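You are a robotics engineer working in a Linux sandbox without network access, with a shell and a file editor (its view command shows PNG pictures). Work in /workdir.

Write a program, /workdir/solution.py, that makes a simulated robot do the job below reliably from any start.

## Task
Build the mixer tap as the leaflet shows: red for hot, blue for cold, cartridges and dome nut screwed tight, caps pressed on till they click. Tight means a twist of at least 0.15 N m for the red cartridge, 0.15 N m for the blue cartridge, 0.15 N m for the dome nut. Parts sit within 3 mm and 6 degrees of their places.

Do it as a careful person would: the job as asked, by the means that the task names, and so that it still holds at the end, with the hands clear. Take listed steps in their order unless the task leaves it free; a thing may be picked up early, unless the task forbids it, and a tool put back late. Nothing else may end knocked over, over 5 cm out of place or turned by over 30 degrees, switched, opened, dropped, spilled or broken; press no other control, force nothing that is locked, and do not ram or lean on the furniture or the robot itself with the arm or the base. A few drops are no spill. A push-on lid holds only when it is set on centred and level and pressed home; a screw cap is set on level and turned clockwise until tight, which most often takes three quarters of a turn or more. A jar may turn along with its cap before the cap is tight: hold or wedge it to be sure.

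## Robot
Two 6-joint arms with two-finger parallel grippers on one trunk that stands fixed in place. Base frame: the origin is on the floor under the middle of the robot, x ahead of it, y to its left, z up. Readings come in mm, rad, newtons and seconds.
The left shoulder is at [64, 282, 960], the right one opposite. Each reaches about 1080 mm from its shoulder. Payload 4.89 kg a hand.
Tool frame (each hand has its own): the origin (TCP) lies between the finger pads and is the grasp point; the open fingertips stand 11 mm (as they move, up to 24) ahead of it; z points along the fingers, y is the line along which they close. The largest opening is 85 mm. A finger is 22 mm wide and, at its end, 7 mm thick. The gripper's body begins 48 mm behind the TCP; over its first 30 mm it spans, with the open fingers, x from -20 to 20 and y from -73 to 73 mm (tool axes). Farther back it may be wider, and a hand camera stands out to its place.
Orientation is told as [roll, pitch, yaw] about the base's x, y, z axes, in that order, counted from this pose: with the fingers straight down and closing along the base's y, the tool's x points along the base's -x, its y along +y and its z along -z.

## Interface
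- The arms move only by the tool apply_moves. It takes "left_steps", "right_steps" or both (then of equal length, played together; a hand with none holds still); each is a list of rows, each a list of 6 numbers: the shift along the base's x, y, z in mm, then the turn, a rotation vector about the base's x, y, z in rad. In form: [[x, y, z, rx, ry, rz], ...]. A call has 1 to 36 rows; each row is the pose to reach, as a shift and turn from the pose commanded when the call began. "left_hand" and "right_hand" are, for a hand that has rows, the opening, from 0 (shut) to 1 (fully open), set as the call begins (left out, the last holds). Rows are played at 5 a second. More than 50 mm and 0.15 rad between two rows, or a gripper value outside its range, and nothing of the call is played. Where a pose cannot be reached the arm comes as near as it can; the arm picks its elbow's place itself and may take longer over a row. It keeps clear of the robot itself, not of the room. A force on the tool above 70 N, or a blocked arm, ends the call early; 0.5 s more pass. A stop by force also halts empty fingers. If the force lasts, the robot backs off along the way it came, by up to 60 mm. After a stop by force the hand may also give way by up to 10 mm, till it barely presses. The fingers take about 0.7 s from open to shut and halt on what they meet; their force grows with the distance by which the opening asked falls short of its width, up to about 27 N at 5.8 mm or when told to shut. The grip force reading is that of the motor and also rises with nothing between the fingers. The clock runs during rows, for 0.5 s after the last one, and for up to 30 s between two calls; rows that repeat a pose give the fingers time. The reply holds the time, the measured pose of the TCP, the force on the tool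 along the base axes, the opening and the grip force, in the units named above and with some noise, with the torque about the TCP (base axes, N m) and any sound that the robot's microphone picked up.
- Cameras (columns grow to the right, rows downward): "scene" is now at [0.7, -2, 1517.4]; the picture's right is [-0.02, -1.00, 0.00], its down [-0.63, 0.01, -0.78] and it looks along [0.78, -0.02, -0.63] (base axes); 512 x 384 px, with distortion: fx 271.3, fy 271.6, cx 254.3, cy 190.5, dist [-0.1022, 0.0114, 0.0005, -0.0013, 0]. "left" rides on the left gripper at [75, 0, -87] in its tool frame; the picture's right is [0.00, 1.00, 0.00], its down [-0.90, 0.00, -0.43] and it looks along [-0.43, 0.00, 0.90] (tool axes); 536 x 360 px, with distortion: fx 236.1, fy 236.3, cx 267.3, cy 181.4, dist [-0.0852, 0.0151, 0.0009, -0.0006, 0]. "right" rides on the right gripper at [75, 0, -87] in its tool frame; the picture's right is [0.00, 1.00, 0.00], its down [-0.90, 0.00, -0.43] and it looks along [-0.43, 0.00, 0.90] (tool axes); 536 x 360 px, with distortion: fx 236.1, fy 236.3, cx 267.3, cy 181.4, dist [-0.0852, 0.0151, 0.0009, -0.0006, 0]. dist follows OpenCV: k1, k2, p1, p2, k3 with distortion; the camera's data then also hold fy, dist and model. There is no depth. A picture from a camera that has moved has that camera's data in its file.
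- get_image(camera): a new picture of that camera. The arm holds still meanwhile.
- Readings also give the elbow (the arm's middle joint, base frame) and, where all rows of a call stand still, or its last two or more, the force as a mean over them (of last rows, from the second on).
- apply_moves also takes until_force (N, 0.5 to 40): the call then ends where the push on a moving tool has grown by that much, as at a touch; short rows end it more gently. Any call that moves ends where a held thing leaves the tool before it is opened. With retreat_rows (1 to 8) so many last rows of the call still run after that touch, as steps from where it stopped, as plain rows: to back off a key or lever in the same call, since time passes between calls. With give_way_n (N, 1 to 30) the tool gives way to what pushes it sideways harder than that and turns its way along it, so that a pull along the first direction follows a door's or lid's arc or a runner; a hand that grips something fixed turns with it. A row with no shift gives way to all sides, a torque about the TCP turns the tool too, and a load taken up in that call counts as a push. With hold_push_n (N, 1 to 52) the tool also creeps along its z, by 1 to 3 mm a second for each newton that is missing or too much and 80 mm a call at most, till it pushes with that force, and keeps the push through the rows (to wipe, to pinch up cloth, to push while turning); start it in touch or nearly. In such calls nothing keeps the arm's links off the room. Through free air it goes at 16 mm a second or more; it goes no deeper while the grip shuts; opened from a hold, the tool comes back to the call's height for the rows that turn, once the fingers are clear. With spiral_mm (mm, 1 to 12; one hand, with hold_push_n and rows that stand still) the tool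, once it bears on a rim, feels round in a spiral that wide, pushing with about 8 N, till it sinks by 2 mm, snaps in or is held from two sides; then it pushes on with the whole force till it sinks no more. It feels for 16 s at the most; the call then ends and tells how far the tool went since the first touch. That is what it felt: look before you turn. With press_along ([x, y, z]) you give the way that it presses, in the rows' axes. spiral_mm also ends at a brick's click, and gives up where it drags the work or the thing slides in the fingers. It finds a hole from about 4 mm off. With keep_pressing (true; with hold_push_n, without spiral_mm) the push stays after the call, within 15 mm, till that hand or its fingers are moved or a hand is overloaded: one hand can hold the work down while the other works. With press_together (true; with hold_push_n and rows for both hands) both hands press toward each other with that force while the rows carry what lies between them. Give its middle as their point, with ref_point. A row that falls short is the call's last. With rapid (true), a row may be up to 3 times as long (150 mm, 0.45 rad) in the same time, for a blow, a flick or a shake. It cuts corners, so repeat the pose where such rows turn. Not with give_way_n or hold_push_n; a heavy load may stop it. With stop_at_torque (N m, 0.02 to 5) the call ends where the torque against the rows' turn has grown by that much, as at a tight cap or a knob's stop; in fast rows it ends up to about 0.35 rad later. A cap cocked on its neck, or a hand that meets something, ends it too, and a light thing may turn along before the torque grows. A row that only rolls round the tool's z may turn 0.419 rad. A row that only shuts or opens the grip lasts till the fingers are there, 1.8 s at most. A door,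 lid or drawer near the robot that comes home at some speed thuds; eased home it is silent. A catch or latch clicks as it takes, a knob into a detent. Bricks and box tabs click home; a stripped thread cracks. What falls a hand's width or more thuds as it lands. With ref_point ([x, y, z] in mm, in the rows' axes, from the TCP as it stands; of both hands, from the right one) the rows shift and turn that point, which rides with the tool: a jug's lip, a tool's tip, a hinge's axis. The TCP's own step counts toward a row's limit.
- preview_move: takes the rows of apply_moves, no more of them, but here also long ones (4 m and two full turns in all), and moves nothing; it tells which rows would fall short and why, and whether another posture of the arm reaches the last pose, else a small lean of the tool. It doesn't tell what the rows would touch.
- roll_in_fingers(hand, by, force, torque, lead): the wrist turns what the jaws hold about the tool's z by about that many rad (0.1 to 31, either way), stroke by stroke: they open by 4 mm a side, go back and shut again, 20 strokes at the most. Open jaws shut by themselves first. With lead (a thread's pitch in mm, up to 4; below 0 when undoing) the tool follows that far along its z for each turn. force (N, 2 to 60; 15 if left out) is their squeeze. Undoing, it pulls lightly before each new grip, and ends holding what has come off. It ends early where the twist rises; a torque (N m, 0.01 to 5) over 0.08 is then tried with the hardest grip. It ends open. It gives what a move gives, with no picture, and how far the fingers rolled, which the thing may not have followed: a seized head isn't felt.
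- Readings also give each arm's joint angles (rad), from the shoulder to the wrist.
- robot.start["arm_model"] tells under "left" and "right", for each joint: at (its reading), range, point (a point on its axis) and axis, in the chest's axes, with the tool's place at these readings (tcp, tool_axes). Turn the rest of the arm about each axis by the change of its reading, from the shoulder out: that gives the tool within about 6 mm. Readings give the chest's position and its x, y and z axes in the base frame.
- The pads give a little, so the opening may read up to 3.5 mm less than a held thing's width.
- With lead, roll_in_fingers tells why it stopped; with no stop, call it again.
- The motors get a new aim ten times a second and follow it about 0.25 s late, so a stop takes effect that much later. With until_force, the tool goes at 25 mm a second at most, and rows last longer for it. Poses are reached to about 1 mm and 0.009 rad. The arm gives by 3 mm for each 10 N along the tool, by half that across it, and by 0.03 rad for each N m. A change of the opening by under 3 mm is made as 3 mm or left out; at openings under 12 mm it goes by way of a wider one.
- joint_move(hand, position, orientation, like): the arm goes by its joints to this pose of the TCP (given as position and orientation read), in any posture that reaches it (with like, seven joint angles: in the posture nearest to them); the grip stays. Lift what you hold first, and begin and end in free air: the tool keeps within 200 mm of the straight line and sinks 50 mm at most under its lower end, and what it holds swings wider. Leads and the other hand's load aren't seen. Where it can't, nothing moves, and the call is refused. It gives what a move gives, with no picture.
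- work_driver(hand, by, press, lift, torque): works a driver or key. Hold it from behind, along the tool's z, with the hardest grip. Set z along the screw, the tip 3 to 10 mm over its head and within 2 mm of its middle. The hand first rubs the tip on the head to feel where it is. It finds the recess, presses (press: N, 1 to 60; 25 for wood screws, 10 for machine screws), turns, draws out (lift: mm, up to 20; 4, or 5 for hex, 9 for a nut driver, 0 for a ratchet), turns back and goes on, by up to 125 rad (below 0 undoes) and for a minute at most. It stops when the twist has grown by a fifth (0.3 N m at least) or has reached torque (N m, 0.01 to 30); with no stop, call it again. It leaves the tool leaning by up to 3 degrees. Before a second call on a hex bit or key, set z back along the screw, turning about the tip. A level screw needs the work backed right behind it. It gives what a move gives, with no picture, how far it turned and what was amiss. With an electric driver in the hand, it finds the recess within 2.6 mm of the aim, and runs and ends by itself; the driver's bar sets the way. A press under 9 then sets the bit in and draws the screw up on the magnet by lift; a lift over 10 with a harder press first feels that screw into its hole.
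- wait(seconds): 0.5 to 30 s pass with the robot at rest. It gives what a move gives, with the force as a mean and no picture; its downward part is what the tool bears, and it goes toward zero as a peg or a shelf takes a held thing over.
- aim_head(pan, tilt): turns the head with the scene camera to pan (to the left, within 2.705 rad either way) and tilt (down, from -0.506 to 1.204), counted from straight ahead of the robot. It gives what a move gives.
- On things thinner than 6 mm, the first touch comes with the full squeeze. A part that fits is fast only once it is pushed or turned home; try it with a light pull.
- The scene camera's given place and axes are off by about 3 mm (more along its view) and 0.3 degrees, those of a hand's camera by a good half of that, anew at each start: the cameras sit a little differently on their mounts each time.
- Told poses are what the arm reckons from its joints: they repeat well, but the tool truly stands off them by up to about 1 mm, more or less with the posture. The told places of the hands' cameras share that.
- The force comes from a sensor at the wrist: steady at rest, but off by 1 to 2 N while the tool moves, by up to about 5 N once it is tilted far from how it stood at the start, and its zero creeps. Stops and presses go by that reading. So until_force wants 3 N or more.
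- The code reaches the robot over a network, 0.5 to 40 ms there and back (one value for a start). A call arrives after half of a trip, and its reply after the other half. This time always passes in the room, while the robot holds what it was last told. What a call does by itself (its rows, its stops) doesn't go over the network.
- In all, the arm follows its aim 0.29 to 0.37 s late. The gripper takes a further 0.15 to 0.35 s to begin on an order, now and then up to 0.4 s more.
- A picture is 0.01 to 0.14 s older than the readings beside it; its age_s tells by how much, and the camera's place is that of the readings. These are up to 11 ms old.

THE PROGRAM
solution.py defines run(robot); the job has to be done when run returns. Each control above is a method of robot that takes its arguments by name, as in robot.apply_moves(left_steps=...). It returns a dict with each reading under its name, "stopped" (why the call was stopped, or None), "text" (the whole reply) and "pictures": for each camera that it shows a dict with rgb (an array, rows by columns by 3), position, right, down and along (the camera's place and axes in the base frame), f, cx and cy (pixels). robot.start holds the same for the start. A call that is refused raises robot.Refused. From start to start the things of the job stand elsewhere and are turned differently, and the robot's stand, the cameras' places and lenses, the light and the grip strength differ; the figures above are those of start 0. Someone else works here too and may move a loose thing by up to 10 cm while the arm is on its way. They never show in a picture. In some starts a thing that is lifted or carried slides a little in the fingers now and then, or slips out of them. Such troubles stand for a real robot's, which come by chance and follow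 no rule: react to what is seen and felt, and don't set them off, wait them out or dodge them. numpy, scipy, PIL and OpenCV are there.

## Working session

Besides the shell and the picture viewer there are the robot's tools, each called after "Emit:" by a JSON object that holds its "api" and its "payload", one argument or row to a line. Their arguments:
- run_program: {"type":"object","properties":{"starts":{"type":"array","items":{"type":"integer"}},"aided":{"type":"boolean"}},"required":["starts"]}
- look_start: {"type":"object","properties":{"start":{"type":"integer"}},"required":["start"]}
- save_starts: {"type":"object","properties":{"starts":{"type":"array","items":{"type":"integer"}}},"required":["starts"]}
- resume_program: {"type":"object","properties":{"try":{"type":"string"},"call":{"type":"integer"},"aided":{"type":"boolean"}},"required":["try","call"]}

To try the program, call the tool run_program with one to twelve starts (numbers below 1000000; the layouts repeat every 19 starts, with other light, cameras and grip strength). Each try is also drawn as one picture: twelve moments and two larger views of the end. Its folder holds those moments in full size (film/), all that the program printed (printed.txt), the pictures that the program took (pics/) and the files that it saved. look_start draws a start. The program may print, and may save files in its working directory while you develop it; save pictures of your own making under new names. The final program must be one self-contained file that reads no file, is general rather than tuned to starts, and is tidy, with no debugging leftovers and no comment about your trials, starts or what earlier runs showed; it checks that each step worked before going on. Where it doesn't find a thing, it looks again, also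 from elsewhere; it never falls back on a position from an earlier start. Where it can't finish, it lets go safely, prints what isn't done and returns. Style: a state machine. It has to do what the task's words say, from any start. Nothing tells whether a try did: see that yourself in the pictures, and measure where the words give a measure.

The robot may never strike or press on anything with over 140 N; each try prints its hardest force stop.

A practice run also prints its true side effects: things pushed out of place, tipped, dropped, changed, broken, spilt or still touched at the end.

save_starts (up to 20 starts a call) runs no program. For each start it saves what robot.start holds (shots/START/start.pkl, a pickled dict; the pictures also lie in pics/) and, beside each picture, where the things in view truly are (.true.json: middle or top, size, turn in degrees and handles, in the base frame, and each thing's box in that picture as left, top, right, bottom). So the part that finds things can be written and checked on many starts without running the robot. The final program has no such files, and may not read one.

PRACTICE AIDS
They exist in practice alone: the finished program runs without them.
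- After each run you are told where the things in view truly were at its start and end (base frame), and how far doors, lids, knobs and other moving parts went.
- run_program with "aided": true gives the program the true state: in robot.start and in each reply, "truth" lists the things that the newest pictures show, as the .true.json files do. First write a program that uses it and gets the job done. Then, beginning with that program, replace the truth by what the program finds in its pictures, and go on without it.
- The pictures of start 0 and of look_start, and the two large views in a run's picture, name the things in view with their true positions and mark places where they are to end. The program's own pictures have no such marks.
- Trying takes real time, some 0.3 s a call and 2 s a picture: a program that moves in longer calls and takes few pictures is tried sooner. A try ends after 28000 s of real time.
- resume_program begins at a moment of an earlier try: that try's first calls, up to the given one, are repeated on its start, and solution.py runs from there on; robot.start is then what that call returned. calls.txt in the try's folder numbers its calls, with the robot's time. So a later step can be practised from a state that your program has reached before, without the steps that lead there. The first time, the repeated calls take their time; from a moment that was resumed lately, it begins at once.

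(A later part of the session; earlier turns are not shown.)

```bash
cd /workdir; cat src/f_job.py
```

```text
# ---------------------------------------------------------------- the job


MOST_SETBACKS = 16
MOST_TRIES = 2
MOST_STROKES = 60
HEIGHT_TOLERANCE = 2.5
HEADING_TOLERANCE = math.radians(2.5)
SNUG_TWIST, TIGHT_TWIST = 0.13, 0.26
CAP_PUSH = 20.0
SWINGS = (0.0, 0.4, -0.4, 0.8, -0.8, 1.3, -1.3)


class State(Enum):
    LOCATE = auto()
    CALIBRATE = auto()
    SURVEY = auto()
    CHOOSE = auto()
    SEARCH = auto()
    SIGHT = auto()
    APPROACH = auto()
    GRIP = auto()
    CARRY = auto()
    LOWER = auto()
    SEAT = auto()
    CLICK = auto()
    START_THREAD = auto()
    SCREW = auto()
    RELEASE = auto()
    CHECK = auto()
    RETAKE = auto()
    SQUARE = auto()
    ALIGN = auto()
    ADVANCE = auto()
    DROPPED = auto()
    HUNT = auto()
    INSPECT = auto()
    FETCH = auto()
    STAND_UP = auto()
    RECOVER = auto()
    GIVE_UP = auto()
    END = auto()


class Job:
    """The state machine. Each state is the method of its name, which gives the next state."""

    def __init__(self, robot):
        self.robot = robot
        self.arms = [Arm(robot, "left"), Arm(robot, "right")]
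        self.body = None
        self.trays = []
        self.loose = []         # the parts that lie about
        self.stands = []        # columns for what the parts rested on at first
        self.done = 0           # steps of the leaflet
        self.begin_step()

    def begin_step(self):
        self.setbacks = 0
        self.blocks = []        # columns for what the fingers have met
        self.tried = []         # where the hand has gone for the part
        self.hunted = []        # the spots at which it has been looked for as a fallen part
        self.leads = []         # where it may lie
        self.mistaken = []      # where it only seemed to lie
        self.fallen = None      # how it lies
        self.grasp = None
        self.hold = None        # where the held part's foot lies in the tool's axes
        self.turned = 0.0       # the held part's yaw from the tool's
        self.last_seen = None
        self.placed = False     # whether the part may be on the tap
        self.fastened = False   # whether it has clicked or come tight
        self.level = 0.0        # its foot's height on the tap
        self.yaw = 0.0          # its yaw there

    def run(self):
        state = State.LOCATE
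        while state is not State.END:
            try:
                state = getattr(self, state.name.lower())()
            except (Trouble, self.robot.Refused, ArithmeticError, ValueError) as trouble:
                remedy = State.DROPPED if isinstance(trouble, Slipped) and self.hold is not None else State.RECOVER
                state = State.END if state is State.GIVE_UP else self.setback(trouble, remedy)

    def setback(self, reason, remedy):
        print(f"Step {self.done + 1}, {self.kind.name}: {reason}")
        self.setbacks += 1
        return remedy if self.setbacks <= MOST_SETBACKS else State.GIVE_UP

    # -- what is where

    @property
    def step(self):
        return LEAFLET[self.done]

    @property
    def kind(self):
        return self.step.kind

    @property
    def target(self):
        """Where the hand takes the present part's foot."""
        return self.body.point(self.step.place, self.step.seat + self.kind.short)

    @property
    def foot(self):
        """Where the held part's foot is."""
        return self.arm.position + self.arm.axes @ self.hold

    def tap_columns(self, steps):
        parts = [Part(step.kind, self.body.point(step.place, step.seat), self.body.front) for step in LEAFLET[:steps]]
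        return self.body.columns() + [column for part in parts for column in part.columns()]

    def room(self, without=None):
        loose = [column for part in self.loose if part is not without for column in part.columns()]
        columns = self.tap_columns(self.done + self.placed) + self.stands + self.blocks + loose
        back = np.mean([slab.at[0] for slab in self.trays or [self.body.plate]]) + LEAFLET_FOOT
        return Room(columns, self.body.plate, self.trays, back)

    def tap_alone(self):
        return self.room()._replace(columns=self.tap_columns(self.done + self.placed))

    def around_target(self):
        return self.room().only(lambda column: apart(column, self.target) > 5)

    def beside_target(self):
        """What stands to either side of the present place, which leaves out the spout's arm."""
        return self.room().only(lambda column: abs((at_height(column, 0) - self.target) @ heading(self.body.yaw)) > 5)

    @property
    def clear(self):
        """The height above which nothing stands."""
        return max(column[3] for column in self.room().columns) + 12

    def aloft(self, pose):
        hanging = 0.0 if self.hold is None else -(pose.axes @ self.hold)[2]
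        return pose.level_with(self.clear + max(hanging, 36.0))

    def riding(self):
        """Points of the fingers and of what they hold, in the tool's axes."""
        points = [finger_points(self.arm.opening)]
        if self.hold is not None:
            axes = Pose(None, 0.0, self.grasp.placing.tilt).axes
            points += [self.hold + (offset * heading(self.turned) + radius * heading(a) + height * UP) @ axes
                       for offset, radius, top in self.kind.columns for a in np.arange(0, 6.2, 0.4)
                       for height in np.linspace(top - 20 if offset else 0, top, 4)]
        return np.vstack(points)

    def tries(self, point):
        return sum(apart(point, spot) < 10 for spot in self.tried)

    def candidates(self):
        return [part for part in self.loose if part.kind is self.kind and self.tries(part.foot) < MOST_TRIES]

    def spots(self):
        """Where to look for a part: where it was last, at the trays, round the tap and along the worktop."""
        plate = self.body.point(POST, 0, PLATE_MIDDLE)
        row = [plate + (0, across, 0) for across in (0, 150, 300, 450, -150, -300, -450)]
        return [self.last_seen] * (self.last_seen is not None) + [tray.at for tray in self.trays] + row

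    def unhunted(self):
        return [spot for spot in self.spots() if all(apart(spot, old) > 40 for old in self.hunted)]

    def hunter(self, views, known=()):
        return (SpoutHunter if self.kind is SPOUT else Hunter)(self.kind, views, self.room(), known)

    def placing_pose(self):
        yaws = placing_yaws(self.kind, self.body, self.turned)
        cost, pose = best_pose(self.arm, self.kind.opening, self.target, self.hold, yaws, self.grasp.placing.tilt,
                               self.around_target(), self.step.mouth + 8 - self.target[2])
        if cost == math.inf:
            raise Trouble("the hand can't bring it to its place")
        return pose

    def fetching_grasp(self):
        """How to take the fallen part. A spout that only leans can go straight to the tap."""
        arms, fallen, room = self.arms, self.fallen, self.room()
        if self.kind is not SPOUT:
            return plan_righting(arms, self.kind, fallen, room)
        direct = plan_grasp(arms, leaning_spout(fallen), self.body, self.target, room, self.clear)
        return direct if direct.arm is not None and fallen.axis[2] > 0.8 else plan_spout_righting(arms, fallen, room)

    # -- moves

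    def use(self, arm):
        for other in self.arms:
            if other is not arm:
                other.park()
        self.arm = arm

    def rise(self):
        above = self.aloft(self.arm.pose)
        if self.arm.position[2] < above.at[2] - 3:
            self.arm.travel(above, stride=20)

    def fly(self, goal, **options):
        """Rises clear of everything and goes to a pose up there."""
        self.rise()
        self.arm.travel(goal, **options)

    def swing(self, axis, hold, last, tilt, lead, **options):
        """Swings the hand about a part's axis to the yaw last. Gives whether it was stopped and how far it turned."""
        arm = self.arm
        first = arm.unwound(arm.pose)
        path = [holding(at_height(axis, max(axis[2] + lead * (yaw - first), self.step.seat)), hold, yaw, tilt)
                for yaw in np.linspace(first, last, int(abs(last - first) / 0.005) + 2)[1:]]
        stopped = arm.follow(path, **options)
        return stopped, first - arm.unwound(arm.pose)

    def take(self, hold):
        """Notes that the fingers hold the part, so that where it has been looked for no longer counts."""
        self.hold, self.tried, self.hunted, self.mistaken = hold, [], [], []

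    def note_blocks(self):
        """Notes that the fingertips have met something."""
        opening = self.arm.opening
        tips = np.array([(0, side * (opening / 2 + 3), tip_length(opening)) for side in (-1, 1)])
        self.blocks += [(x, y, 1, z + 3) for x, y, z in self.arm.pose.carries(tips)]

    def check_hold(self):
        if self.arm.opening < self.kind.width - 6:
            raise Slipped("it slipped out of the fingers")

    def let_go(self):
        self.last_seen, self.yaw = self.foot, self.arm.pose.yaw + self.turned
        self.placed, self.hold = self.grasp.for_tap and apart(self.foot, self.target) < 50, None
        self.arm.set_fingers(self.grasp.part.kind.width + self.kind.slack)

    def free_hand(self):
        """Leaves what the hand holds on the tap, or else where it came from."""
        arm = self.arm
        if self.hold is not None:
            if apart(self.foot, self.target) > 8 or self.foot[2] > self.step.mouth:
                self.fly(self.aloft(self.grasp.pose))
                arm.feel(self.grasp.pose.raised(-3), 3.0, 5)
            self.let_go()
        elif self.body is not None and arm.position[2] < self.clear + 30:
            arm.set_fingers(max(arm.opening, self.kind.opening))

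    # -- measurements

    def measure_body(self, near):
        """Measures the body with the working hand, from as near to a pose as it can. Tells whether that worked."""
        tried = []
        for pose in dot_lookouts(self.arm, self.aloft(near), self.body, self.riding(), self.tap_alone(), SWINGS):
            if all(apart(pose.at, other.at) + 100 * abs(pose.yaw - other.yaw) > 60 for other in tried):
                tried.append(pose)
                self.fly(pose)
                view = self.arm.look()
                pixels = dot_pixels(view, self.body)
                body = None if pixels is None else fit_body(view, pixels, self.body)
                if body is not None:
                    self.body = body
                    return True
                if len(tried) == 5:
                    break
        return False

    def touch(self, pose, opening, force):
        """Comes down with the fingertips towards a pose. Gives how far above it they are stopped."""
        arm = self.arm
        self.fly(self.aloft(pose), opening=opening)
        if not arm.feel(pose.raised(10), 5.0, 5):
            arm.feel(pose.raised(-9 - 0.3 * force), 1.0, force)
        excess = arm.position[2] - pose.at[2]
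        self.rise()
        return excess

    def look_down(self, point, swing=0.0):
        """Looks down on a spot with the hand on that side."""
        self.use(max(self.arms, key=lambda arm: arm.sign * point[1]))
        self.fly(overhead(self.arm, point, 200, swing), opening=0)
        return self.arm.look()

    def look_round(self, point):
        """Looks closely at a point from all sides, with the hand on that side."""
        self.use(max(self.arms, key=lambda arm: arm.sign * point[1]))
        views = []
        for pose in close_lookouts(self.arm, point, self.room()):
            self.fly(pose.level_with(max(pose.at[2], self.clear + 50)), opening=0)
            self.arm.travel(pose, stride=20)
            views.append(self.arm.look())
        return views

    def note_parts(self, view):
        """Brings the list of loose parts up to date with a new picture."""
        finder = Finder(view, self.arm.opening, self.tap_columns(self.done))
        seen = [part for part in finder.parts(self.body)
                if part.kind.stand or all(apart(part.foot, stand) > stand[2] for stand in self.stands)]
        for old in self.loose:
            twin = next((new for new in seen if apart(new.foot, old.foot) < 15), None)
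            if twin is None and (not finder.would_show(old) or finder.find_again(old, 3)):
                seen.append(old)
            elif twin is not None and twin.kind is not old.kind:
                outranks = list(LOOKS).index(old.kind) < list(LOOKS).index(twin.kind) and finder.find_again(old, 3)
                if outranks or not finder.would_show(twin):
                    seen[seen.index(twin)] = old
        self.loose = seen

    def spout_heading(self):
        hub = self.body.point(POST, next(step.seat for step in LEAFLET if step.kind is SPOUT))
        for swing in SWINGS[:5]:
            self.fly(overhead(self.arm, hub + 50 * heading(self.body.front), self.clear + 70, swing), opening=0)
            yaw, score = Finder(self.arm.look(), 0).best_yaw(SPOUT, hub)
            if score > LOOKS[SPOUT].least:
                return hub, yaw
        raise Trouble("the spout's arm can't be seen")

    # -- states

    def locate(self):
        """Finds the body and the trays with the head's camera."""
        for arm in self.arms:
            arm.park()
        for pan in (0.0, 0.35, -0.35):
            self.robot.aim_head(pan=pan, tilt=0.7)
            scene = View(self.robot.get_image(camera="scene")["pictures"]["scene"], USUAL_WORKTOP)
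            body, self.trays = find_body(scene), find_trays(scene) or self.trays
            if body is not None:
                self.body = body
                break
        if self.body is None:
            return self.setback("the mixer body can't be found", State.GIVE_UP)
        return State.CALIBRATE

    def calibrate(self):
        """Finds how a hand's camera sits, and how high the worktop is for that arm."""
        arm = next((arm for arm in self.arms if not arm.calibrated), None)
        if arm is None:
            return State.CHECK if self.placed else State.SURVEY
        self.use(arm)
        middle = at_height(self.body.dots().mean(0), 165)
        bearing = arm.posture(Pose(middle, 0.0, 0.0))[2]
        shots = []
        for yaw in bearing + np.array([-2.5, -1.25, 0.0, 1.25, 2.5]):
            near = Pose(middle + 40 * heading(yaw), yaw, 0.0)
            pose = next(dot_lookouts(arm, near, self.body, finger_points(0), self.tap_alone(), SWINGS[:3]), None)
            if pose is not None:
                self.fly(pose, opening=0)
                view = arm.look()
                pixels = dot_pixels(view, self.body)
                if pixels is not None:
                    shots.append((view.picture, pixels))
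        if len(shots) < 3:
            raise Trouble("the body's dots can't be seen")
        _, body, worktop, misfit = fit_mount(shots, self.body, arm.worktop, 30.0)
        if misfit > 0.6 + 0.1 * self.setbacks:
            raise Trouble("the pictures of the body don't agree")
< truncated lines 350-443 >
...posture(pose)[1])
        for _ in range(2):
            on_corners = kind.faces > 2 and 2 < arm.opening - kind.width < 6
            if on_corners:
                turn = way * 2 * math.pi / kind.faces / 3
                part.yaw, pose = part.yaw + turn, holding(part.foot, self.grasp.hold, pose.yaw + turn, pose.tilt)
                arm.set_fingers(kind.opening)
                arm.travel(pose)
                arm.set_fingers(kind.squeeze)
        if abs(arm.opening + 1 - kind.width) > 3.5:
            arm.set_fingers(kind.opening)
            self.rise()
            return self.setback("the fingers did not get it", remedy)
        self.take((part.foot - arm.position) @ arm.axes * (1, 0, 1))
        self.turned = part.yaw - arm.pose.yaw
        self.loose = [other for other in self.loose if apart(other.foot, part.foot) > 15]
        on_tap, self.placed = self.placed, False
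        if not arm.feel(pose.raised(40 if kind is SPOUT else 12), 4.0, 8):
            return State.CARRY
        self.check_hold()
        if on_tap:
            return State.SEAT
        self.let_go()
        self.tried = [part.foot] * MOST_TRIES
        return self.setback("it can't be lifted", State.SEARCH)

    def carry(self):
        """Takes the part over its place, and sees that the body has stayed where it was."""
        arm = self.arm
        self.rise()
        goal = self.aloft(self.placing_pose())
        start = Pose(arm.position, arm.pose.yaw, goal.tilt)
        sweep = np.linspace(arm.unwound(start), arm.unwound(goal)) + self.turned
        if self.kind is SPOUT and np.cos(sweep).max() > 0.5:
            # Its long arm swings round clear of what stands behind the trays.
            front = (start.at + goal.at) / 2 - (60, 0, 0)
            arm.travel(start, start._replace(at=front), goal._replace(at=front), goal)
        else:
            arm.travel(start, goal)
        if (self.setbacks or not body_in_place(arm.look(), self.body)) and not self.measure_body(goal):
            raise Trouble("the body's dots can't be seen")
        return State.LOWER

    def lower(self):
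        """Brings the part down, slowly over the mouth of its place, until it meets something."""
        arm, pose = self.arm, self.placing_pose()
        near = pose.raised(self.step.mouth - self.target[2] + 10)
        if apart(arm.aim_at, pose.at) > 0.4 or abs(wrap(arm.pose.yaw - pose.yaw)) > 0.02:
            self.fly(self.aloft(pose))
        arm.snapped = False
        if not (arm.position[2] > near.at[2] + 12 and arm.feel(near, 5.0, 5)) and not arm.feel(pose.raised(-7), 1.5, 5):
            return self.setback("it met nothing at its place", State.CARRY)
        self.check_hold()
        return State.SEAT

    def seat(self):
        """Helps a part in that is held up. One that has slid in the fingers seems to stay a little high."""
        if self.foot[2] > self.target[2] + (0.8 if self.kind.threaded else 1.5):
            self.arm.feel_round()
        leeway = max(min(4 + 8 * self.setbacks, 20), 0.4 * (self.step.mouth - self.target[2]))
        if self.foot[2] > self.target[2] + leeway:
            return self.setback("it did not go in", State.CARRY)
        return State.START_THREAD if self.kind.threaded else State.CLICK if self.kind in CAPS else State.RELEASE

    def click(self):
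        if not self.arm.snapped:
            self.arm.feel(self.arm.pose.raised(-16), 1.0, CAP_PUSH)
        self.fastened = self.arm.snapped
        return State.RELEASE

    def start_thread(self):
        """Gives the part its first turn with the grip that brought it."""
        arm, tilt, foot = self.arm, self.grasp.pose.tilt, at_height(self.target, self.foot[2])
        self.hold = (foot - arm.position) @ arm.axes * (1, 0, 1)
        last = stroke_end(arm, self.kind, foot, self.hold, arm.unwound(arm.pose), tilt, self.around_target(), -1)
        _, turn = self.swing(foot, self.hold, last, tilt, THREAD_LEAD, turn=0.1, stop_at_torque=SNUG_TWIST)
        self.level = max(min(foot[2], self.target[2]) - THREAD_LEAD * turn, self.step.seat)
        self.let_go()
        return State.SCREW

    def screw(self):
        """Turns the part stroke by stroke, quickly until it is snug and then slowly until it is tight."""
        kind = self.kind
        strokes = plan_strokes(self.arms, self.arm, kind, self.target, self.around_target())
        if strokes.arm is None:
            raise Trouble("no hand can turn it")
        arm, tilt, hold = strokes.arm, strokes.tilt, nominal_hold(kind, strokes.tilt)
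        around = apart(arm.position + arm.axes @ hold, self.target) < 5 and arm.position[2] < self.clear + 20
        if not around or abs(tilt - arm.pose.tilt) > 0.02:
            self.rise()
            self.use(arm)
            yaw = (strokes.first + strokes.last) / 2
            self.measure_body(holding(self.target, hold, yaw, tilt))
            entry = holding(at_height(self.target, self.level), hold, yaw, tilt)
            self.fly(self.aloft(entry), opening=kind.opening)
            if arm.feel(entry, 4.0, 6):
                raise Trouble("the fingers met something on the way down")
        to_go, stops = (self.level - self.step.seat) / THREAD_LEAD + 4 * math.pi, 0
        for _ in range(MOST_STROKES):
            foot = at_height(self.target, self.level)
            first = min(strokes.first, strokes.last + 3.0) if stops else strokes.first
            first -= (first - self.yaw - math.pi / 2) % (math.pi / 3) if kind.faces else 0.0
            self.swing(foot, hold, first, tilt, 0.0)
            arm.settle()
            arm.set_fingers(0)
            if not -3 < arm.opening - kind.width < (4.5 if kind.faces else 2.5):
                arm.set_fingers(kind.opening)
                self.placed = False
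                return self.setback("it does not stand in its thread", State.HUNT)
            last = max(strokes.last, first - 1.0) if stops else strokes.last
            pace, twist = (0.03, TIGHT_TWIST) if stops else (0.1, SNUG_TWIST)
            stopped, turn = self.swing(foot, hold, last, tilt, THREAD_LEAD, turn=pace, stop_at_torque=twist)
            loaded = arm.twist_about(foot)
            arm.set_fingers(kind.opening)
            self.level, self.yaw = max(self.level - THREAD_LEAD * turn, self.step.seat), arm.pose.yaw - math.pi / 2
            to_go, stops = to_go - turn, stops + 1 if stopped else 0
            self.fastened = stops > 2 or (stops == 2 and abs(loaded - arm.twist_about(foot)) > 0.19)
            if self.fastened or to_go < 0:
                break
        self.rise()
        return State.CHECK

    def release(self):
        self.let_go()
        self.rise()
        return State.CHECK

    def check(self):
        """Feels for the part's top. A cap that has not clicked is pressed home with the same move."""
        step, kind, (opening, top) = self.step, self.kind, self.kind.gauge
        self.measure_body(self.arm.pose._replace(at=self.target))
        seat = self.body.point(step.place, step.seat)
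        pose = touching_pose(self.arm, seat + top * UP, opening, ANY_YAW, self.around_target())
        excess = self.touch(pose, opening, 1.4 * CAP_PUSH if kind in CAPS and not self.fastened else 4)
        self.level = step.mouth if kind is SEAL else step.seat + excess
        if excess < -HEIGHT_TOLERANCE or (kind is SEAL and not Finder(self.arm.look(), opening).sees_seal(seat)):
            self.placed = self.fastened = False
            return self.setback("it is not on the tap", State.HUNT)
        if kind.threaded and excess < kind.short - 1 and not (self.fastened and excess < HEIGHT_TOLERANCE):
            return self.setback("it is not tight yet", State.SCREW)
        if excess > HEIGHT_TOLERANCE and self.tries(self.target) >= MOST_TRIES and not kind.threaded:
            self.placed = self.fastened = False
            return self.setback("it hangs askew on the tap", State.HUNT)
        if excess > HEIGHT_TOLERANCE:
            return self.setback(f"it stands {excess:.0f} mm too high", State.RETAKE)
        return State.ALIGN if kind in (SPOUT, NUT) else State.SQUARE if kind is HANDLE else State.ADVANCE

    def retake(self):
        """Comes over a part that has not gone down on the tap, to set it on anew."""
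        part, self.fastened = Part(self.kind, at_height(self.target, self.level), self.yaw), False
        grasp = plan_grasp([self.arm], part, self.body, self.target, self.beside_target(), self.clear)
        if grasp.arm is None:
            raise Trouble("the hand can't take it off again")
        self.grasp = grasp
        self.tried.append(self.target)
        self.fly(self.aloft(grasp.pose), opening=self.kind.opening)
        return State.GRIP

    def square(self):
        """Sees that a handle stands square to the body, and else has it set on anew."""
        pose = plumb_lookout(self.arm, at_height(self.target, self.clear + 130), self.room())
        if pose is None:
            return self.setback("it can't be seen from straight above", State.ADVANCE)
        self.fly(pose, opening=0)
        self.yaw = Finder(self.arm.look(), 0).handle_yaw(self.target)
        error = wrap(self.yaw - self.body.yaw, 2 * math.pi / HANDLE.faces)
        if abs(error) < HEADING_TOLERANCE * min(1.5 + 0.05 * self.setbacks, 2.0):
            return State.ADVANCE
        return self.setback(f"it stood {math.degrees(error):.0f} degrees askew", State.RETAKE)

    def align(self):
        """Sees that the spout points out over the plate's front, and else leads it there between the fingers."""
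        hub, yaw = self.spout_heading()
        error = wrap(yaw - self.body.front)
        if abs(error) < HEADING_TOLERANCE:
            return State.ADVANCE
        arm, opening, turn = self.arm, 2 * TUBE_RADIUS + 16, -np.clip(error, -0.5, 0.5)
        spot = hub + 55 * (heading(yaw) + TUBE_SLOPE * UP) - TUBE_RADIUS * UP
        pose = touching_pose(arm, spot, opening, (yaw, yaw + math.pi), self.beside_target())
        self.fly(self.aloft(pose), opening=opening)
        if not arm.feel(pose, 4.0, 6):
            arm.feel(holding(hub, (hub - pose.at) @ pose.axes, pose.yaw + turn, pose.tilt), 2.0, 8)
            arm.set_fingers(2 * TUBE_RADIUS)
            arm.set_fingers(opening)
        self.rise()
        return self.setback(f"the spout pointed {math.degrees(error):.0f} degrees off", State.ALIGN)

    def advance(self):
        if self.step is LEAFLET[-1]:
            for arm in self.arms:
                arm.park()
            print("The tap is built.")
            return State.END
        self.done += 1
        self.begin_step()
        return State.CHOOSE

    def dropped(self):
        """A part that has left the fingers may have gone onto the tap or back onto its stand, or lie anywhere near."""
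        self.let_go()
        over_stand = self.kind.stand and apart(self.last_seen, self.grasp.part.foot) < 10
        return State.CHECK if self.placed else State.SEARCH if over_stand else State.HUNT

    def hunt(self):
        """Looks over the next spot from three sides for the part in any attitude: in the open, and on other things."""
        spot = next(iter(self.unhunted()), None)
        if spot is None:
            return State.SEARCH
        self.hunted.append(spot)
        self.loose = [part for part in self.loose if not self.tries(part.foot)]
        views = [self.look_down(spot, swing) for swing in (-2.0, 0.01, 2.0)]
        leads = self.hunter(views, self.room().columns).matches(spot)[:3] + self.hunter(views).matches(spot)[:2]
        self.leads = [lead.middle for lead in leads]
        return State.INSPECT

    def inspect(self):
        """Follows up the next lead. A part that stands free in a tray is taken as usual; any other is fetched."""
        self.leads = [lead for lead in self.leads
                      if self.tries(lead) < 2 * MOST_TRIES and all(math.dist(lead, old) > 8 for old in self.mistaken)]
        if not self.leads:
            return State.HUNT
        kind, shape, lead = self.kind, SHAPES[self.kind], self.leads.pop(0)
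        views = self.look_round(lead)
        self.fallen = self.hunter(views).fit(lead) if views else Fallen(0.0, lead, UP)
        score, middle, axis, _ = self.fallen
        if score < shape.least:
            self.mistaken.append(lead)
            return State.INSPECT
        self.last_seen = foot = at_height(middle, TRAY_FLOOR)
        upright = kind is not SPOUT and (abs(axis[2]) if kind in (SEAL, RING) else axis[2]) > 0.94
        in_tray = self.room().ground(foot[None], kind.width / 2)[0] == TRAY_FLOOR
        if upright and in_tray and abs(middle[2] - shape.middle - TRAY_FLOOR) < 3 and not self.tries(foot):
            self.loose.append(Part(kind, foot, score=score))
            return State.CHOOSE
        return self.setback("it is found out of its place", State.FETCH)

    def fetch(self):
        """Takes a fallen part between the fingers."""
        self.grasp = self.fetching_grasp()
        self.tried.append(self.last_seen)
        if self.grasp.arm is None:
            self.blocks = []
            return self.setback("no hand can take it as it lies", State.INSPECT)
        arm, pose, kind = self.grasp.arm, self.grasp.pose, self.grasp.part.kind
        self.use(arm)
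        self.fly(self.aloft(pose.backed(16)), opening=kind.opening)
        stopped = arm.feel(pose.backed(16), 5.0, 5)
        if self.grasp.for_tap and not stopped:
            return State.GRIP
        if (stopped or arm.feel(pose, 1.5, 4)) and arm.position[2] > pose.at[2] + 3.5:
            self.note_blocks()
        else:
            arm.set_fingers(kind.squeeze)
            if -5 < arm.opening - kind.width < 6:
                self.take(self.grasp.hold)
                return State.STAND_UP
            arm.set_fingers(kind.opening)
        self.hunted = []
        return self.setback("the fingers did not get it as it lies", State.HUNT)

    def stand_up(self):
        """Lifts the fallen part, turns it upright and sets it down in a tray."""
        arm, pose, height = self.arm, self.grasp.placing, self.clear + 36 + self.kind.height
        if arm.feel(arm.pose.raised(20), 4.0, 10):
            self.let_go()
            self.mistaken.append(self.fallen.middle)
            return self.setback("it can't be lifted", State.HUNT)
        start, goal = arm.pose.level_with(height), pose.level_with(height)
        arm.travel(start, stride=20)
        arm.travel(start.plumb(), goal.plumb(), goal)
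        if not arm.feel(pose.raised(15), 5.0, 5):
            arm.feel(pose, 1.5, 4)
        self.leads = [self.foot]
        self.let_go()
        arm.feel(pose.backed(35), 4.0, 6)
        return State.INSPECT

    def recover(self):
        self.free_hand()
        return State.LOCATE

    def give_up(self):
        print("Not done:", ", ".join(step.kind.name for step in LEAFLET[self.done:]))
        self.free_hand()
        for arm in self.arms:
            arm.park()
        return State.END


def run(robot):
    Job(robot).run()
```

```bash
cd /workdir; sed -n 345,450p src/f_job.py; ls runs/040_start1 runs/040_start1/film | head -40; cat src/z_dev.py
```

```text
        if len(shots) < 3:
            raise Trouble("the body's dots can't be seen")
        _, body, worktop, misfit = fit_mount(shots, self.body, arm.worktop, 30.0)
        if misfit > 0.6 + 0.1 * self.setbacks:
            raise Trouble("the pictures of the body don't agree")
        self.body = body
        arm.set_worktop(worktop)
        excess = self.touch(touching_pose(arm, body.point(POST, PLATE_TOP, 80), 0, ANY_YAW, self.room()), 0, 4)
        if abs(excess) > 8:
            raise Trouble("the plate is not felt where it was seen")
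        arm.set_worktop(worktop + excess)
        arm.mount, self.body, _, _ = fit_mount(shots, body, arm.worktop, 0.01)
        arm.gains = colour_gains([View(picture, arm.worktop, arm.mount) for picture, _ in shots], self.body)
        arm.calibrated = True
        return State.CALIBRATE

    def survey(self):
        self.trays.sort(key=lambda tray: -self.arm.sign * tray.at[1])
        for index, tray in enumerate(self.trays):
            view = self.look_down(tray.at)
            self.trays[index] = fit_tray(view, tray)
            self.note_parts(view)
        if not self.stands:
            ranked = sorted(self.loose, key=lambda part: -part.score)
            for kind, count in Counter(step.kind for step in LEAFLET).items():
                for part in [part for part in ranked if part.kind is kind][:count]:
                    self.stands += part.columns(kind.stand)
        return State.CHOOSE

    def choose(self):
        """Picks out a part for this step, rather a clear match in a tray than a doubtful one beside it."""
        grasps = [plan_grasp(self.arms, part, self.body, self.target, self.room(part), self.clear)
                  for part in self.candidates()]
        if not grasps:
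            return State.SEARCH
        self.grasp = min(grasps, key=lambda grasp: grasp.cost + 40 * (grasp.part.foot[2] == 0) - 30 * grasp.part.score)
        if self.grasp.arm is None:
            self.blocks, self.last_seen = [], self.grasp.part.foot
            self.tried.append(self.last_seen)
            return self.setback("no hand can take it", State.HUNT)
        self.use(self.grasp.arm)
        return State.SIGHT

    def sight(self):
        """Measures the body with the arm that will bring the part, standing much as it will then."""
        if not self.measure_body(self.grasp.placing):
            raise Trouble("the body's dots can't be seen")
        return State.APPROACH

    def search(self):
        """Looks for a part that stands upright. If that has led nowhere, it may have fallen over.

        A spout that leans looks upright from above, so it is hunted for at once.
        """
        if (self.setbacks > 2 or self.kind is SPOUT) and self.unhunted():
            return State.HUNT
        for swing in (0.0,) if self.unhunted() else (0.0, 1.5, -1.5):
            for spot in self.spots():
                self.note_parts(self.look_down(spot, swing))
                if self.candidates():
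                    return State.CHOOSE
        return State.HUNT if self.unhunted() else self.setback("it can't be found", State.GIVE_UP)

    def approach(self):
        """Looks at the part from above and again from just over it."""
        arm, kind, self.last_seen = self.arm, self.kind, self.grasp.part.foot
        self.tried.append(self.last_seen)
        self.fly(self.aloft(self.grasp.pose), opening=kind.opening)
        self.note_parts(arm.look())
        part = next((part for part in self.loose if part.kind is kind and apart(part.foot, self.last_seen) < 15), None)
        if part is None:
            return self.setback("it is not where it was", State.SEARCH)
        grasp = plan_grasp([arm], part, self.body, self.target, self.room(part), self.clear)
        if grasp.arm is None:
            return self.setback("this hand can't take it", State.CHOOSE)
        self.fly(self.aloft(grasp.pose))
        arm.feel(grasp.pose.raised(kind.height + 12 - kind.grip), 5.0, 6)
        seen = Finder(arm.look(), arm.opening).find_again(part, 12)
        self.loose.remove(part)
        if seen is None:
            return self.setback("it is not there on a closer look", State.SEARCH)
        self.loose.append(seen)
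        yaw = grasp.pose.yaw + (wrap(seen.yaw - part.yaw, 2 * math.pi / kind.faces) if kind.faces else 0.0)
        pose = holding(seen.foot, grasp.hold, yaw, grasp.pose.tilt)
        self.grasp = grasp._replace(part=seen, pose=pose)
        arm.travel(pose.level_with(arm.position[2] - 3))
        return State.GRIP

    def grip(self):
        """Goes down round the part, shuts the fingers and lifts it a little."""
        arm, kind, part, pose = self.arm, self.kind, self.grasp.part, self.grasp.pose
        remedy = State.CHECK if self.placed else State.CHOOSE
        if arm.feel(pose, 4.0, 6) and arm.position[2] > pose.at[2] + 2.5:
            self.note_blocks()
            self.rise()
            return self.setback("the fingers met something on the way down", remedy)
        arm.settle()
        arm.set_fingers(kind.squeeze)
        way = -math.copysign(1, arm.posture(pose)[1])
        for _ in range(2):
            on_corners = kind.faces > 2 and 2 < arm.opening - kind.width < 6
            if on_corners:
                turn = way * 2 * math.pi / kind.faces / 3
                part.yaw, pose = part.yaw + turn, holding(part.foot, self.grasp.hold, pose.yaw + turn, pose.tilt)
                arm.set_fingers(kind.opening)
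                arm.travel(pose)
runs/040_start1:
calls.txt
film
film.png
log.txt
pics
pics.json
printed.txt
solution.py
state_137.pkl
state_211.pkl
state_236.pkl
state_261.pkl
state_289.pkl
state_315.pkl
state_341.pkl
state_367.pkl
state_38.pkl
state_392.pkl
state_502.pkl
state_526.pkl
state_63.pkl
state_89.pkl
sum.json

runs/040_start1/film:
00_0s.png
01_47s.png
02_82s.png
03_139s.png
04_228s.png
05_323s.png
06_511s.png
07_672s.png
08_829s.png
09_1036s.png
10_1211s.png
11_1440s.png

# ================= dev
import json, pickle, time
KINDS = {k.name: k for k in (SEAL, RED_CARTRIDGE, BLUE_CARTRIDGE, COVER, HANDLE, RED_CAP, BLUE_CAP, RING, SPOUT, NUT)}
LOG = []; PICS = {}; CUR = {}; SUM = {'seat': [], 'gauge': [], 'w': [], 'spiral': [], 'other': []}
class Spy:
    def __init__(s, robot):
        s.r = robot; s.start = robot.start; s.Refused = robot.Refused; s.n = CALL0; s.last = {}
    def get_image(s, camera):
        r = s.r.get_image(camera=camera); s.n += 1; s.truth = r.get('truth')
        job = CUR['job']; arm = job.arm
        PICS[len(PICS)] = dict(camera=camera, truth=r.get('truth'), mount=arm.mount.tolist(), gains=arm.gains.tolist(), trays=[[*t.at, t.yaw] for t in job.trays], worktop=arm.worktop, state=CUR.get('state'),
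            done=job.done, at=arm.position.tolist(), axes=arm.axes.tolist(), w=arm.opening, hold=None if job.hold is None else list(job.hold), turned=job.turned,
            body=None if job.body is None else list(job.body), loose=[(p.kind.name, list(p.foot), p.yaw, float(p.score)) for p in job.loose])
        msg = ''
        if r.get('truth'):
            c = [t for t in r['truth'] if t['name'] == job.kind.name]
            if c:
                t = min(c, key=lambda t: apart(t['centre'], arm.position))
                rel = (np.array(t['centre']) - arm.position - arm.worktop * UP) @ arm.axes
                msg = f"{t['name']} {t['centre']} yaw {t.get('yaw')} tilt {t.get('tilt')} rel {rel.round(1)}"
        LOG.append(f"{s.n} pic #{len(PICS) - 1} {msg}")
        return r
    def __getattr__(s, name):
        def call(**kw):
            r = getattr(s.r, name)(**kw); s.n += 1
            h = 'left' if 'left_steps' in kw else 'right'
            rows = kw.get(h + '_steps', [[]])
            opts = {k: (round(float(v), 2) if isinstance(v, float) else v) for k, v in kw.items() if not k.endswith('_steps') and k != 'press_along'}
            extra = [l[:150] for l in r['text'].split('\n') if not l.startswith(('stopped', 'left_', 'right_', 't:', 'chest', 'head', 'left joints', 'right joints'))]
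            LOG.append(f"{s.n} t{r['t']} {h[0]} {len(rows)}r {np.round(rows[-1], 1).tolist()} {opts or ''} > {r[h + '_position']} {r[h + '_orientation']} F{r[h + '_ft_force']} T{r[h + '_wrist_torque']} w{r[h + '_grip_width']} {(r['stopped'] or '')[:90]} {extra or ''}")
            if 'spiral_mm' in kw: SUM['spiral'].append(CUR['job'].done)
            return r
        return call
_print = print
def print(*a):
    _print(*a); LOG.append('# ' + ' '.join(map(str, a)))
def _wrap_state(name):
    f = getattr(Job, name)
    def g(self):
        CUR['state'] = name
        LOG.append(f"== {name} {self.done} {self.kind.name}")
        if name in ('choose', 'search'): pickle.dump(dict(n=self.robot.n, body=tuple(self.body), done=self.done, stands=self.stands, trays=[tuple(t) for t in self.trays], last_seen=self.last_seen, loose=[(p.kind.name, p.foot, p.yaw, p.score) for p in self.loose], arms=[(a.mount, a.worktop, a.gains) for a in self.arms]), open(f'state_{self.robot.n}.pkl', 'wb'))
        if name == 'seat': SUM['seat'].append(round(float(self.foot[2] - self.target[2]), 1)); LOG.append(f"   {(self.foot - self.target).round(1)}")
        r = f(self)
        if name == 'survey': LOG.append(f"   {[(a.mount.round(1).tolist(), round(a.worktop, 2)) for a in self.arms]} {np.round(self.body, 2)}"); SUM['other'].append(len(self.loose))
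        if name in ('survey', 'search'): LOG.append('   ' + str([(p.kind.name[:8], p.foot.round().tolist(), round(float(p.score), 2)) for p in self.loose]))
        if name == 'grip': SUM['w'].append(self.arm.opening)
        if name == 'approach' and r is State.GRIP: LOG.append(f"   {self.arm.side} yaw {self.grasp.pose.yaw:.2f} tilt {math.degrees(self.grasp.pose.tilt):.0f} foot {self.grasp.part.foot.round(1)} {self.grasp.part.score:.2f}")
        return r
    setattr(Job, name, g)
for _s in State:
    if _s is not State.END: _wrap_state(_s.name.lower())
_touch, _head = Job.touch, Job.spout_heading
def touch(self, *a):
    e = _touch(self, *a); SUM['gauge'].append(round(float(e), 1)); LOG.append(f"   gauge {e:.1f}"); return e
def head(self):
    r = _head(self); SUM['other'].append(round(math.degrees(wrap(r[1] - self.body.front)), 1)); return r
Job.touch, Job.spout_heading = touch, head
def run(robot):
    job = CUR['job'] = Job(Spy(robot))
    job.done = FIRST
    try:
        hook(job)
        job.run()
    finally:
        open('log.txt', 'w').write('\n'.join(LOG)); json.dump(PICS, open('pics.json', 'w')); json.dump(SUM, open('sum.json', 'w'))
def hook(job): pass
```

```bash
cd /workdir; for s in 0 3 2; do echo "== $s"; grep -E "^#" runs/040_start$s/log.txt; done; grep -n -i "square" runs/040_start1/log.txt | head; grep -n "def handle_yaw" -A32 src/e_parts.py
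```

```text
== 0
#    DROP swivel spout in lower at [ 1.  0. 51.] z102
# Step 12, swivel spout: it was let slip
# Step 12, swivel spout: it is not on the tap
# Step 12, swivel spout: it is found out of its place
# Step 12, swivel spout: it is found out of its place
# Step 12, swivel spout: it is found out of its place
#    DONE swivel spout 5 ([-2.0, -68.0, 15.0], 2)
#    DROP dome nut in carry at [ -1. -33.  40.] z142
# Step 14, dome nut: it was let slip
# Step 14, dome nut: it is not on the tap
# Step 14, dome nut: it is found out of its place
# Step 14, dome nut: no hand can take it as it lies
# Step 14, dome nut: it is not where it was
# Step 14, dome nut: no hand can take it
# Step 14, dome nut: no hand can take it
# Step 14, dome nut: no hand can take it
# Step 14, dome nut: no hand can take it
# Step 14, dome nut: the fingers did not get it
# Step 14, dome nut: it is not there on a closer look
# Step 14, dome nut: no hand can take it
# Step 14, dome nut: no hand can take it
# Step 14, dome nut: no hand can take it
# Step 14, dome nut: no hand can take it
# Step 14, dome nut: it is not where it was
# Step 14, dome nut: it is not where it was
#    FAILED dome nut
# The tap is built.
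== 3
# Step 6, chrome cover: it slipped out of the fingers
#    DONE chrome cover 1 ([2.0, 0.0, 0.0], 0)
#    DROP swivel spout in lower at [ 1.  1. 72.] z123
# Step 12, swivel spout: it was let slip
# Step 12, swivel spout: it is not on the tap
# Step 12, swivel spout: it is found out of its place
# Step 12, swivel spout: it is found out of its place
#    DONE swivel spout 4 ([-66.0, -1.0, 15.0], 2)
#    DROP glide ring in lower at [ 0. -0. 34.] z122
# Step 13, glide ring: it was let slip
#    DONE glide ring 1 ([1.0, 1.0, 0.0], 2)
# The tap is built.
== 2
# Step 4, blue cartridge: it did not go in
# Step 4, blue cartridge: it slipped out of the fingers
# Step 4, blue cartridge: it stands 5 mm too high
#    DONE blue cartridge 3 ([0.0, 3.0, 0.0], 0)
# Step 9, red handle cap: the fingers did not get it
# Step 9, red handle cap: it is not where it was
#    DONE red handle cap 2 ([-0.0, 2.0, -0.0], 0)
#    DROP swivel spout in lower at [ 1. -0. 57.] z108
# Step 12, swivel spout: it was let slip
# Step 12, swivel spout: it slipped out of the fingers
# Step 12, swivel spout: the right hand can't reach there
# Step 12, swivel spout: it is not on the tap
# Step 12, swivel spout: it is found out of its place
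# Step 12, swivel spout: it is found out of its place
# Step 12, swivel spout: the hand can't bring it to its place
# Step 12, swivel spout: it is not where it was
# Step 12, swivel spout: it is found out of its place
# Step 12, swivel spout: the hand can't bring it to its place
# Step 12, swivel spout: it is not where it was
# Step 12, swivel spout: it is found out of its place
# Step 12, swivel spout: the hand can't bring it to its place
# Step 12, swivel spout: it is not where it was
# Step 12, swivel spout: it is found out of its place
#    DONE swivel spout 15 ([-6.0, 69.0, 15.0], 2)
#    DROP glide ring in carry at [ -1. -26.  59.] z147
# Step 13, glide ring: it was let slip
# Step 13, glide ring: it is not on the tap
# Step 13, glide ring: it is found out of its place
#    DONE glide ring 3 ([-1.0, 2.0, 0.0], 2)
# The tap is built.
398:== square 6 tap handle
438:== square 7 tap handle
234:    def handle_yaw(self, foot):
235-        """The yaw of a handle that is seen from straight above, by its outline."""
236-        feet, outline = level_grid(foot, 2.0, 0.4).reshape(-1, 3), HANDLE_RIMS[-1]._replace(arc=ROUND)
237-        return max(np.radians(np.arange(0, 360 / HANDLE.faces, 0.5)),
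238-                   key=lambda yaw: self.edge_score([rim_points(outline, feet, yaw, self.view.eye, 128)]).max())
239-
240-    def sees_seal(self, foot):
241-        """Whether a valve's bore shows rubber rather than brass."""
242-        return np.median(blueness(self.colours(Rim(7, 8, FAR), foot[None]))) > -0.17
```

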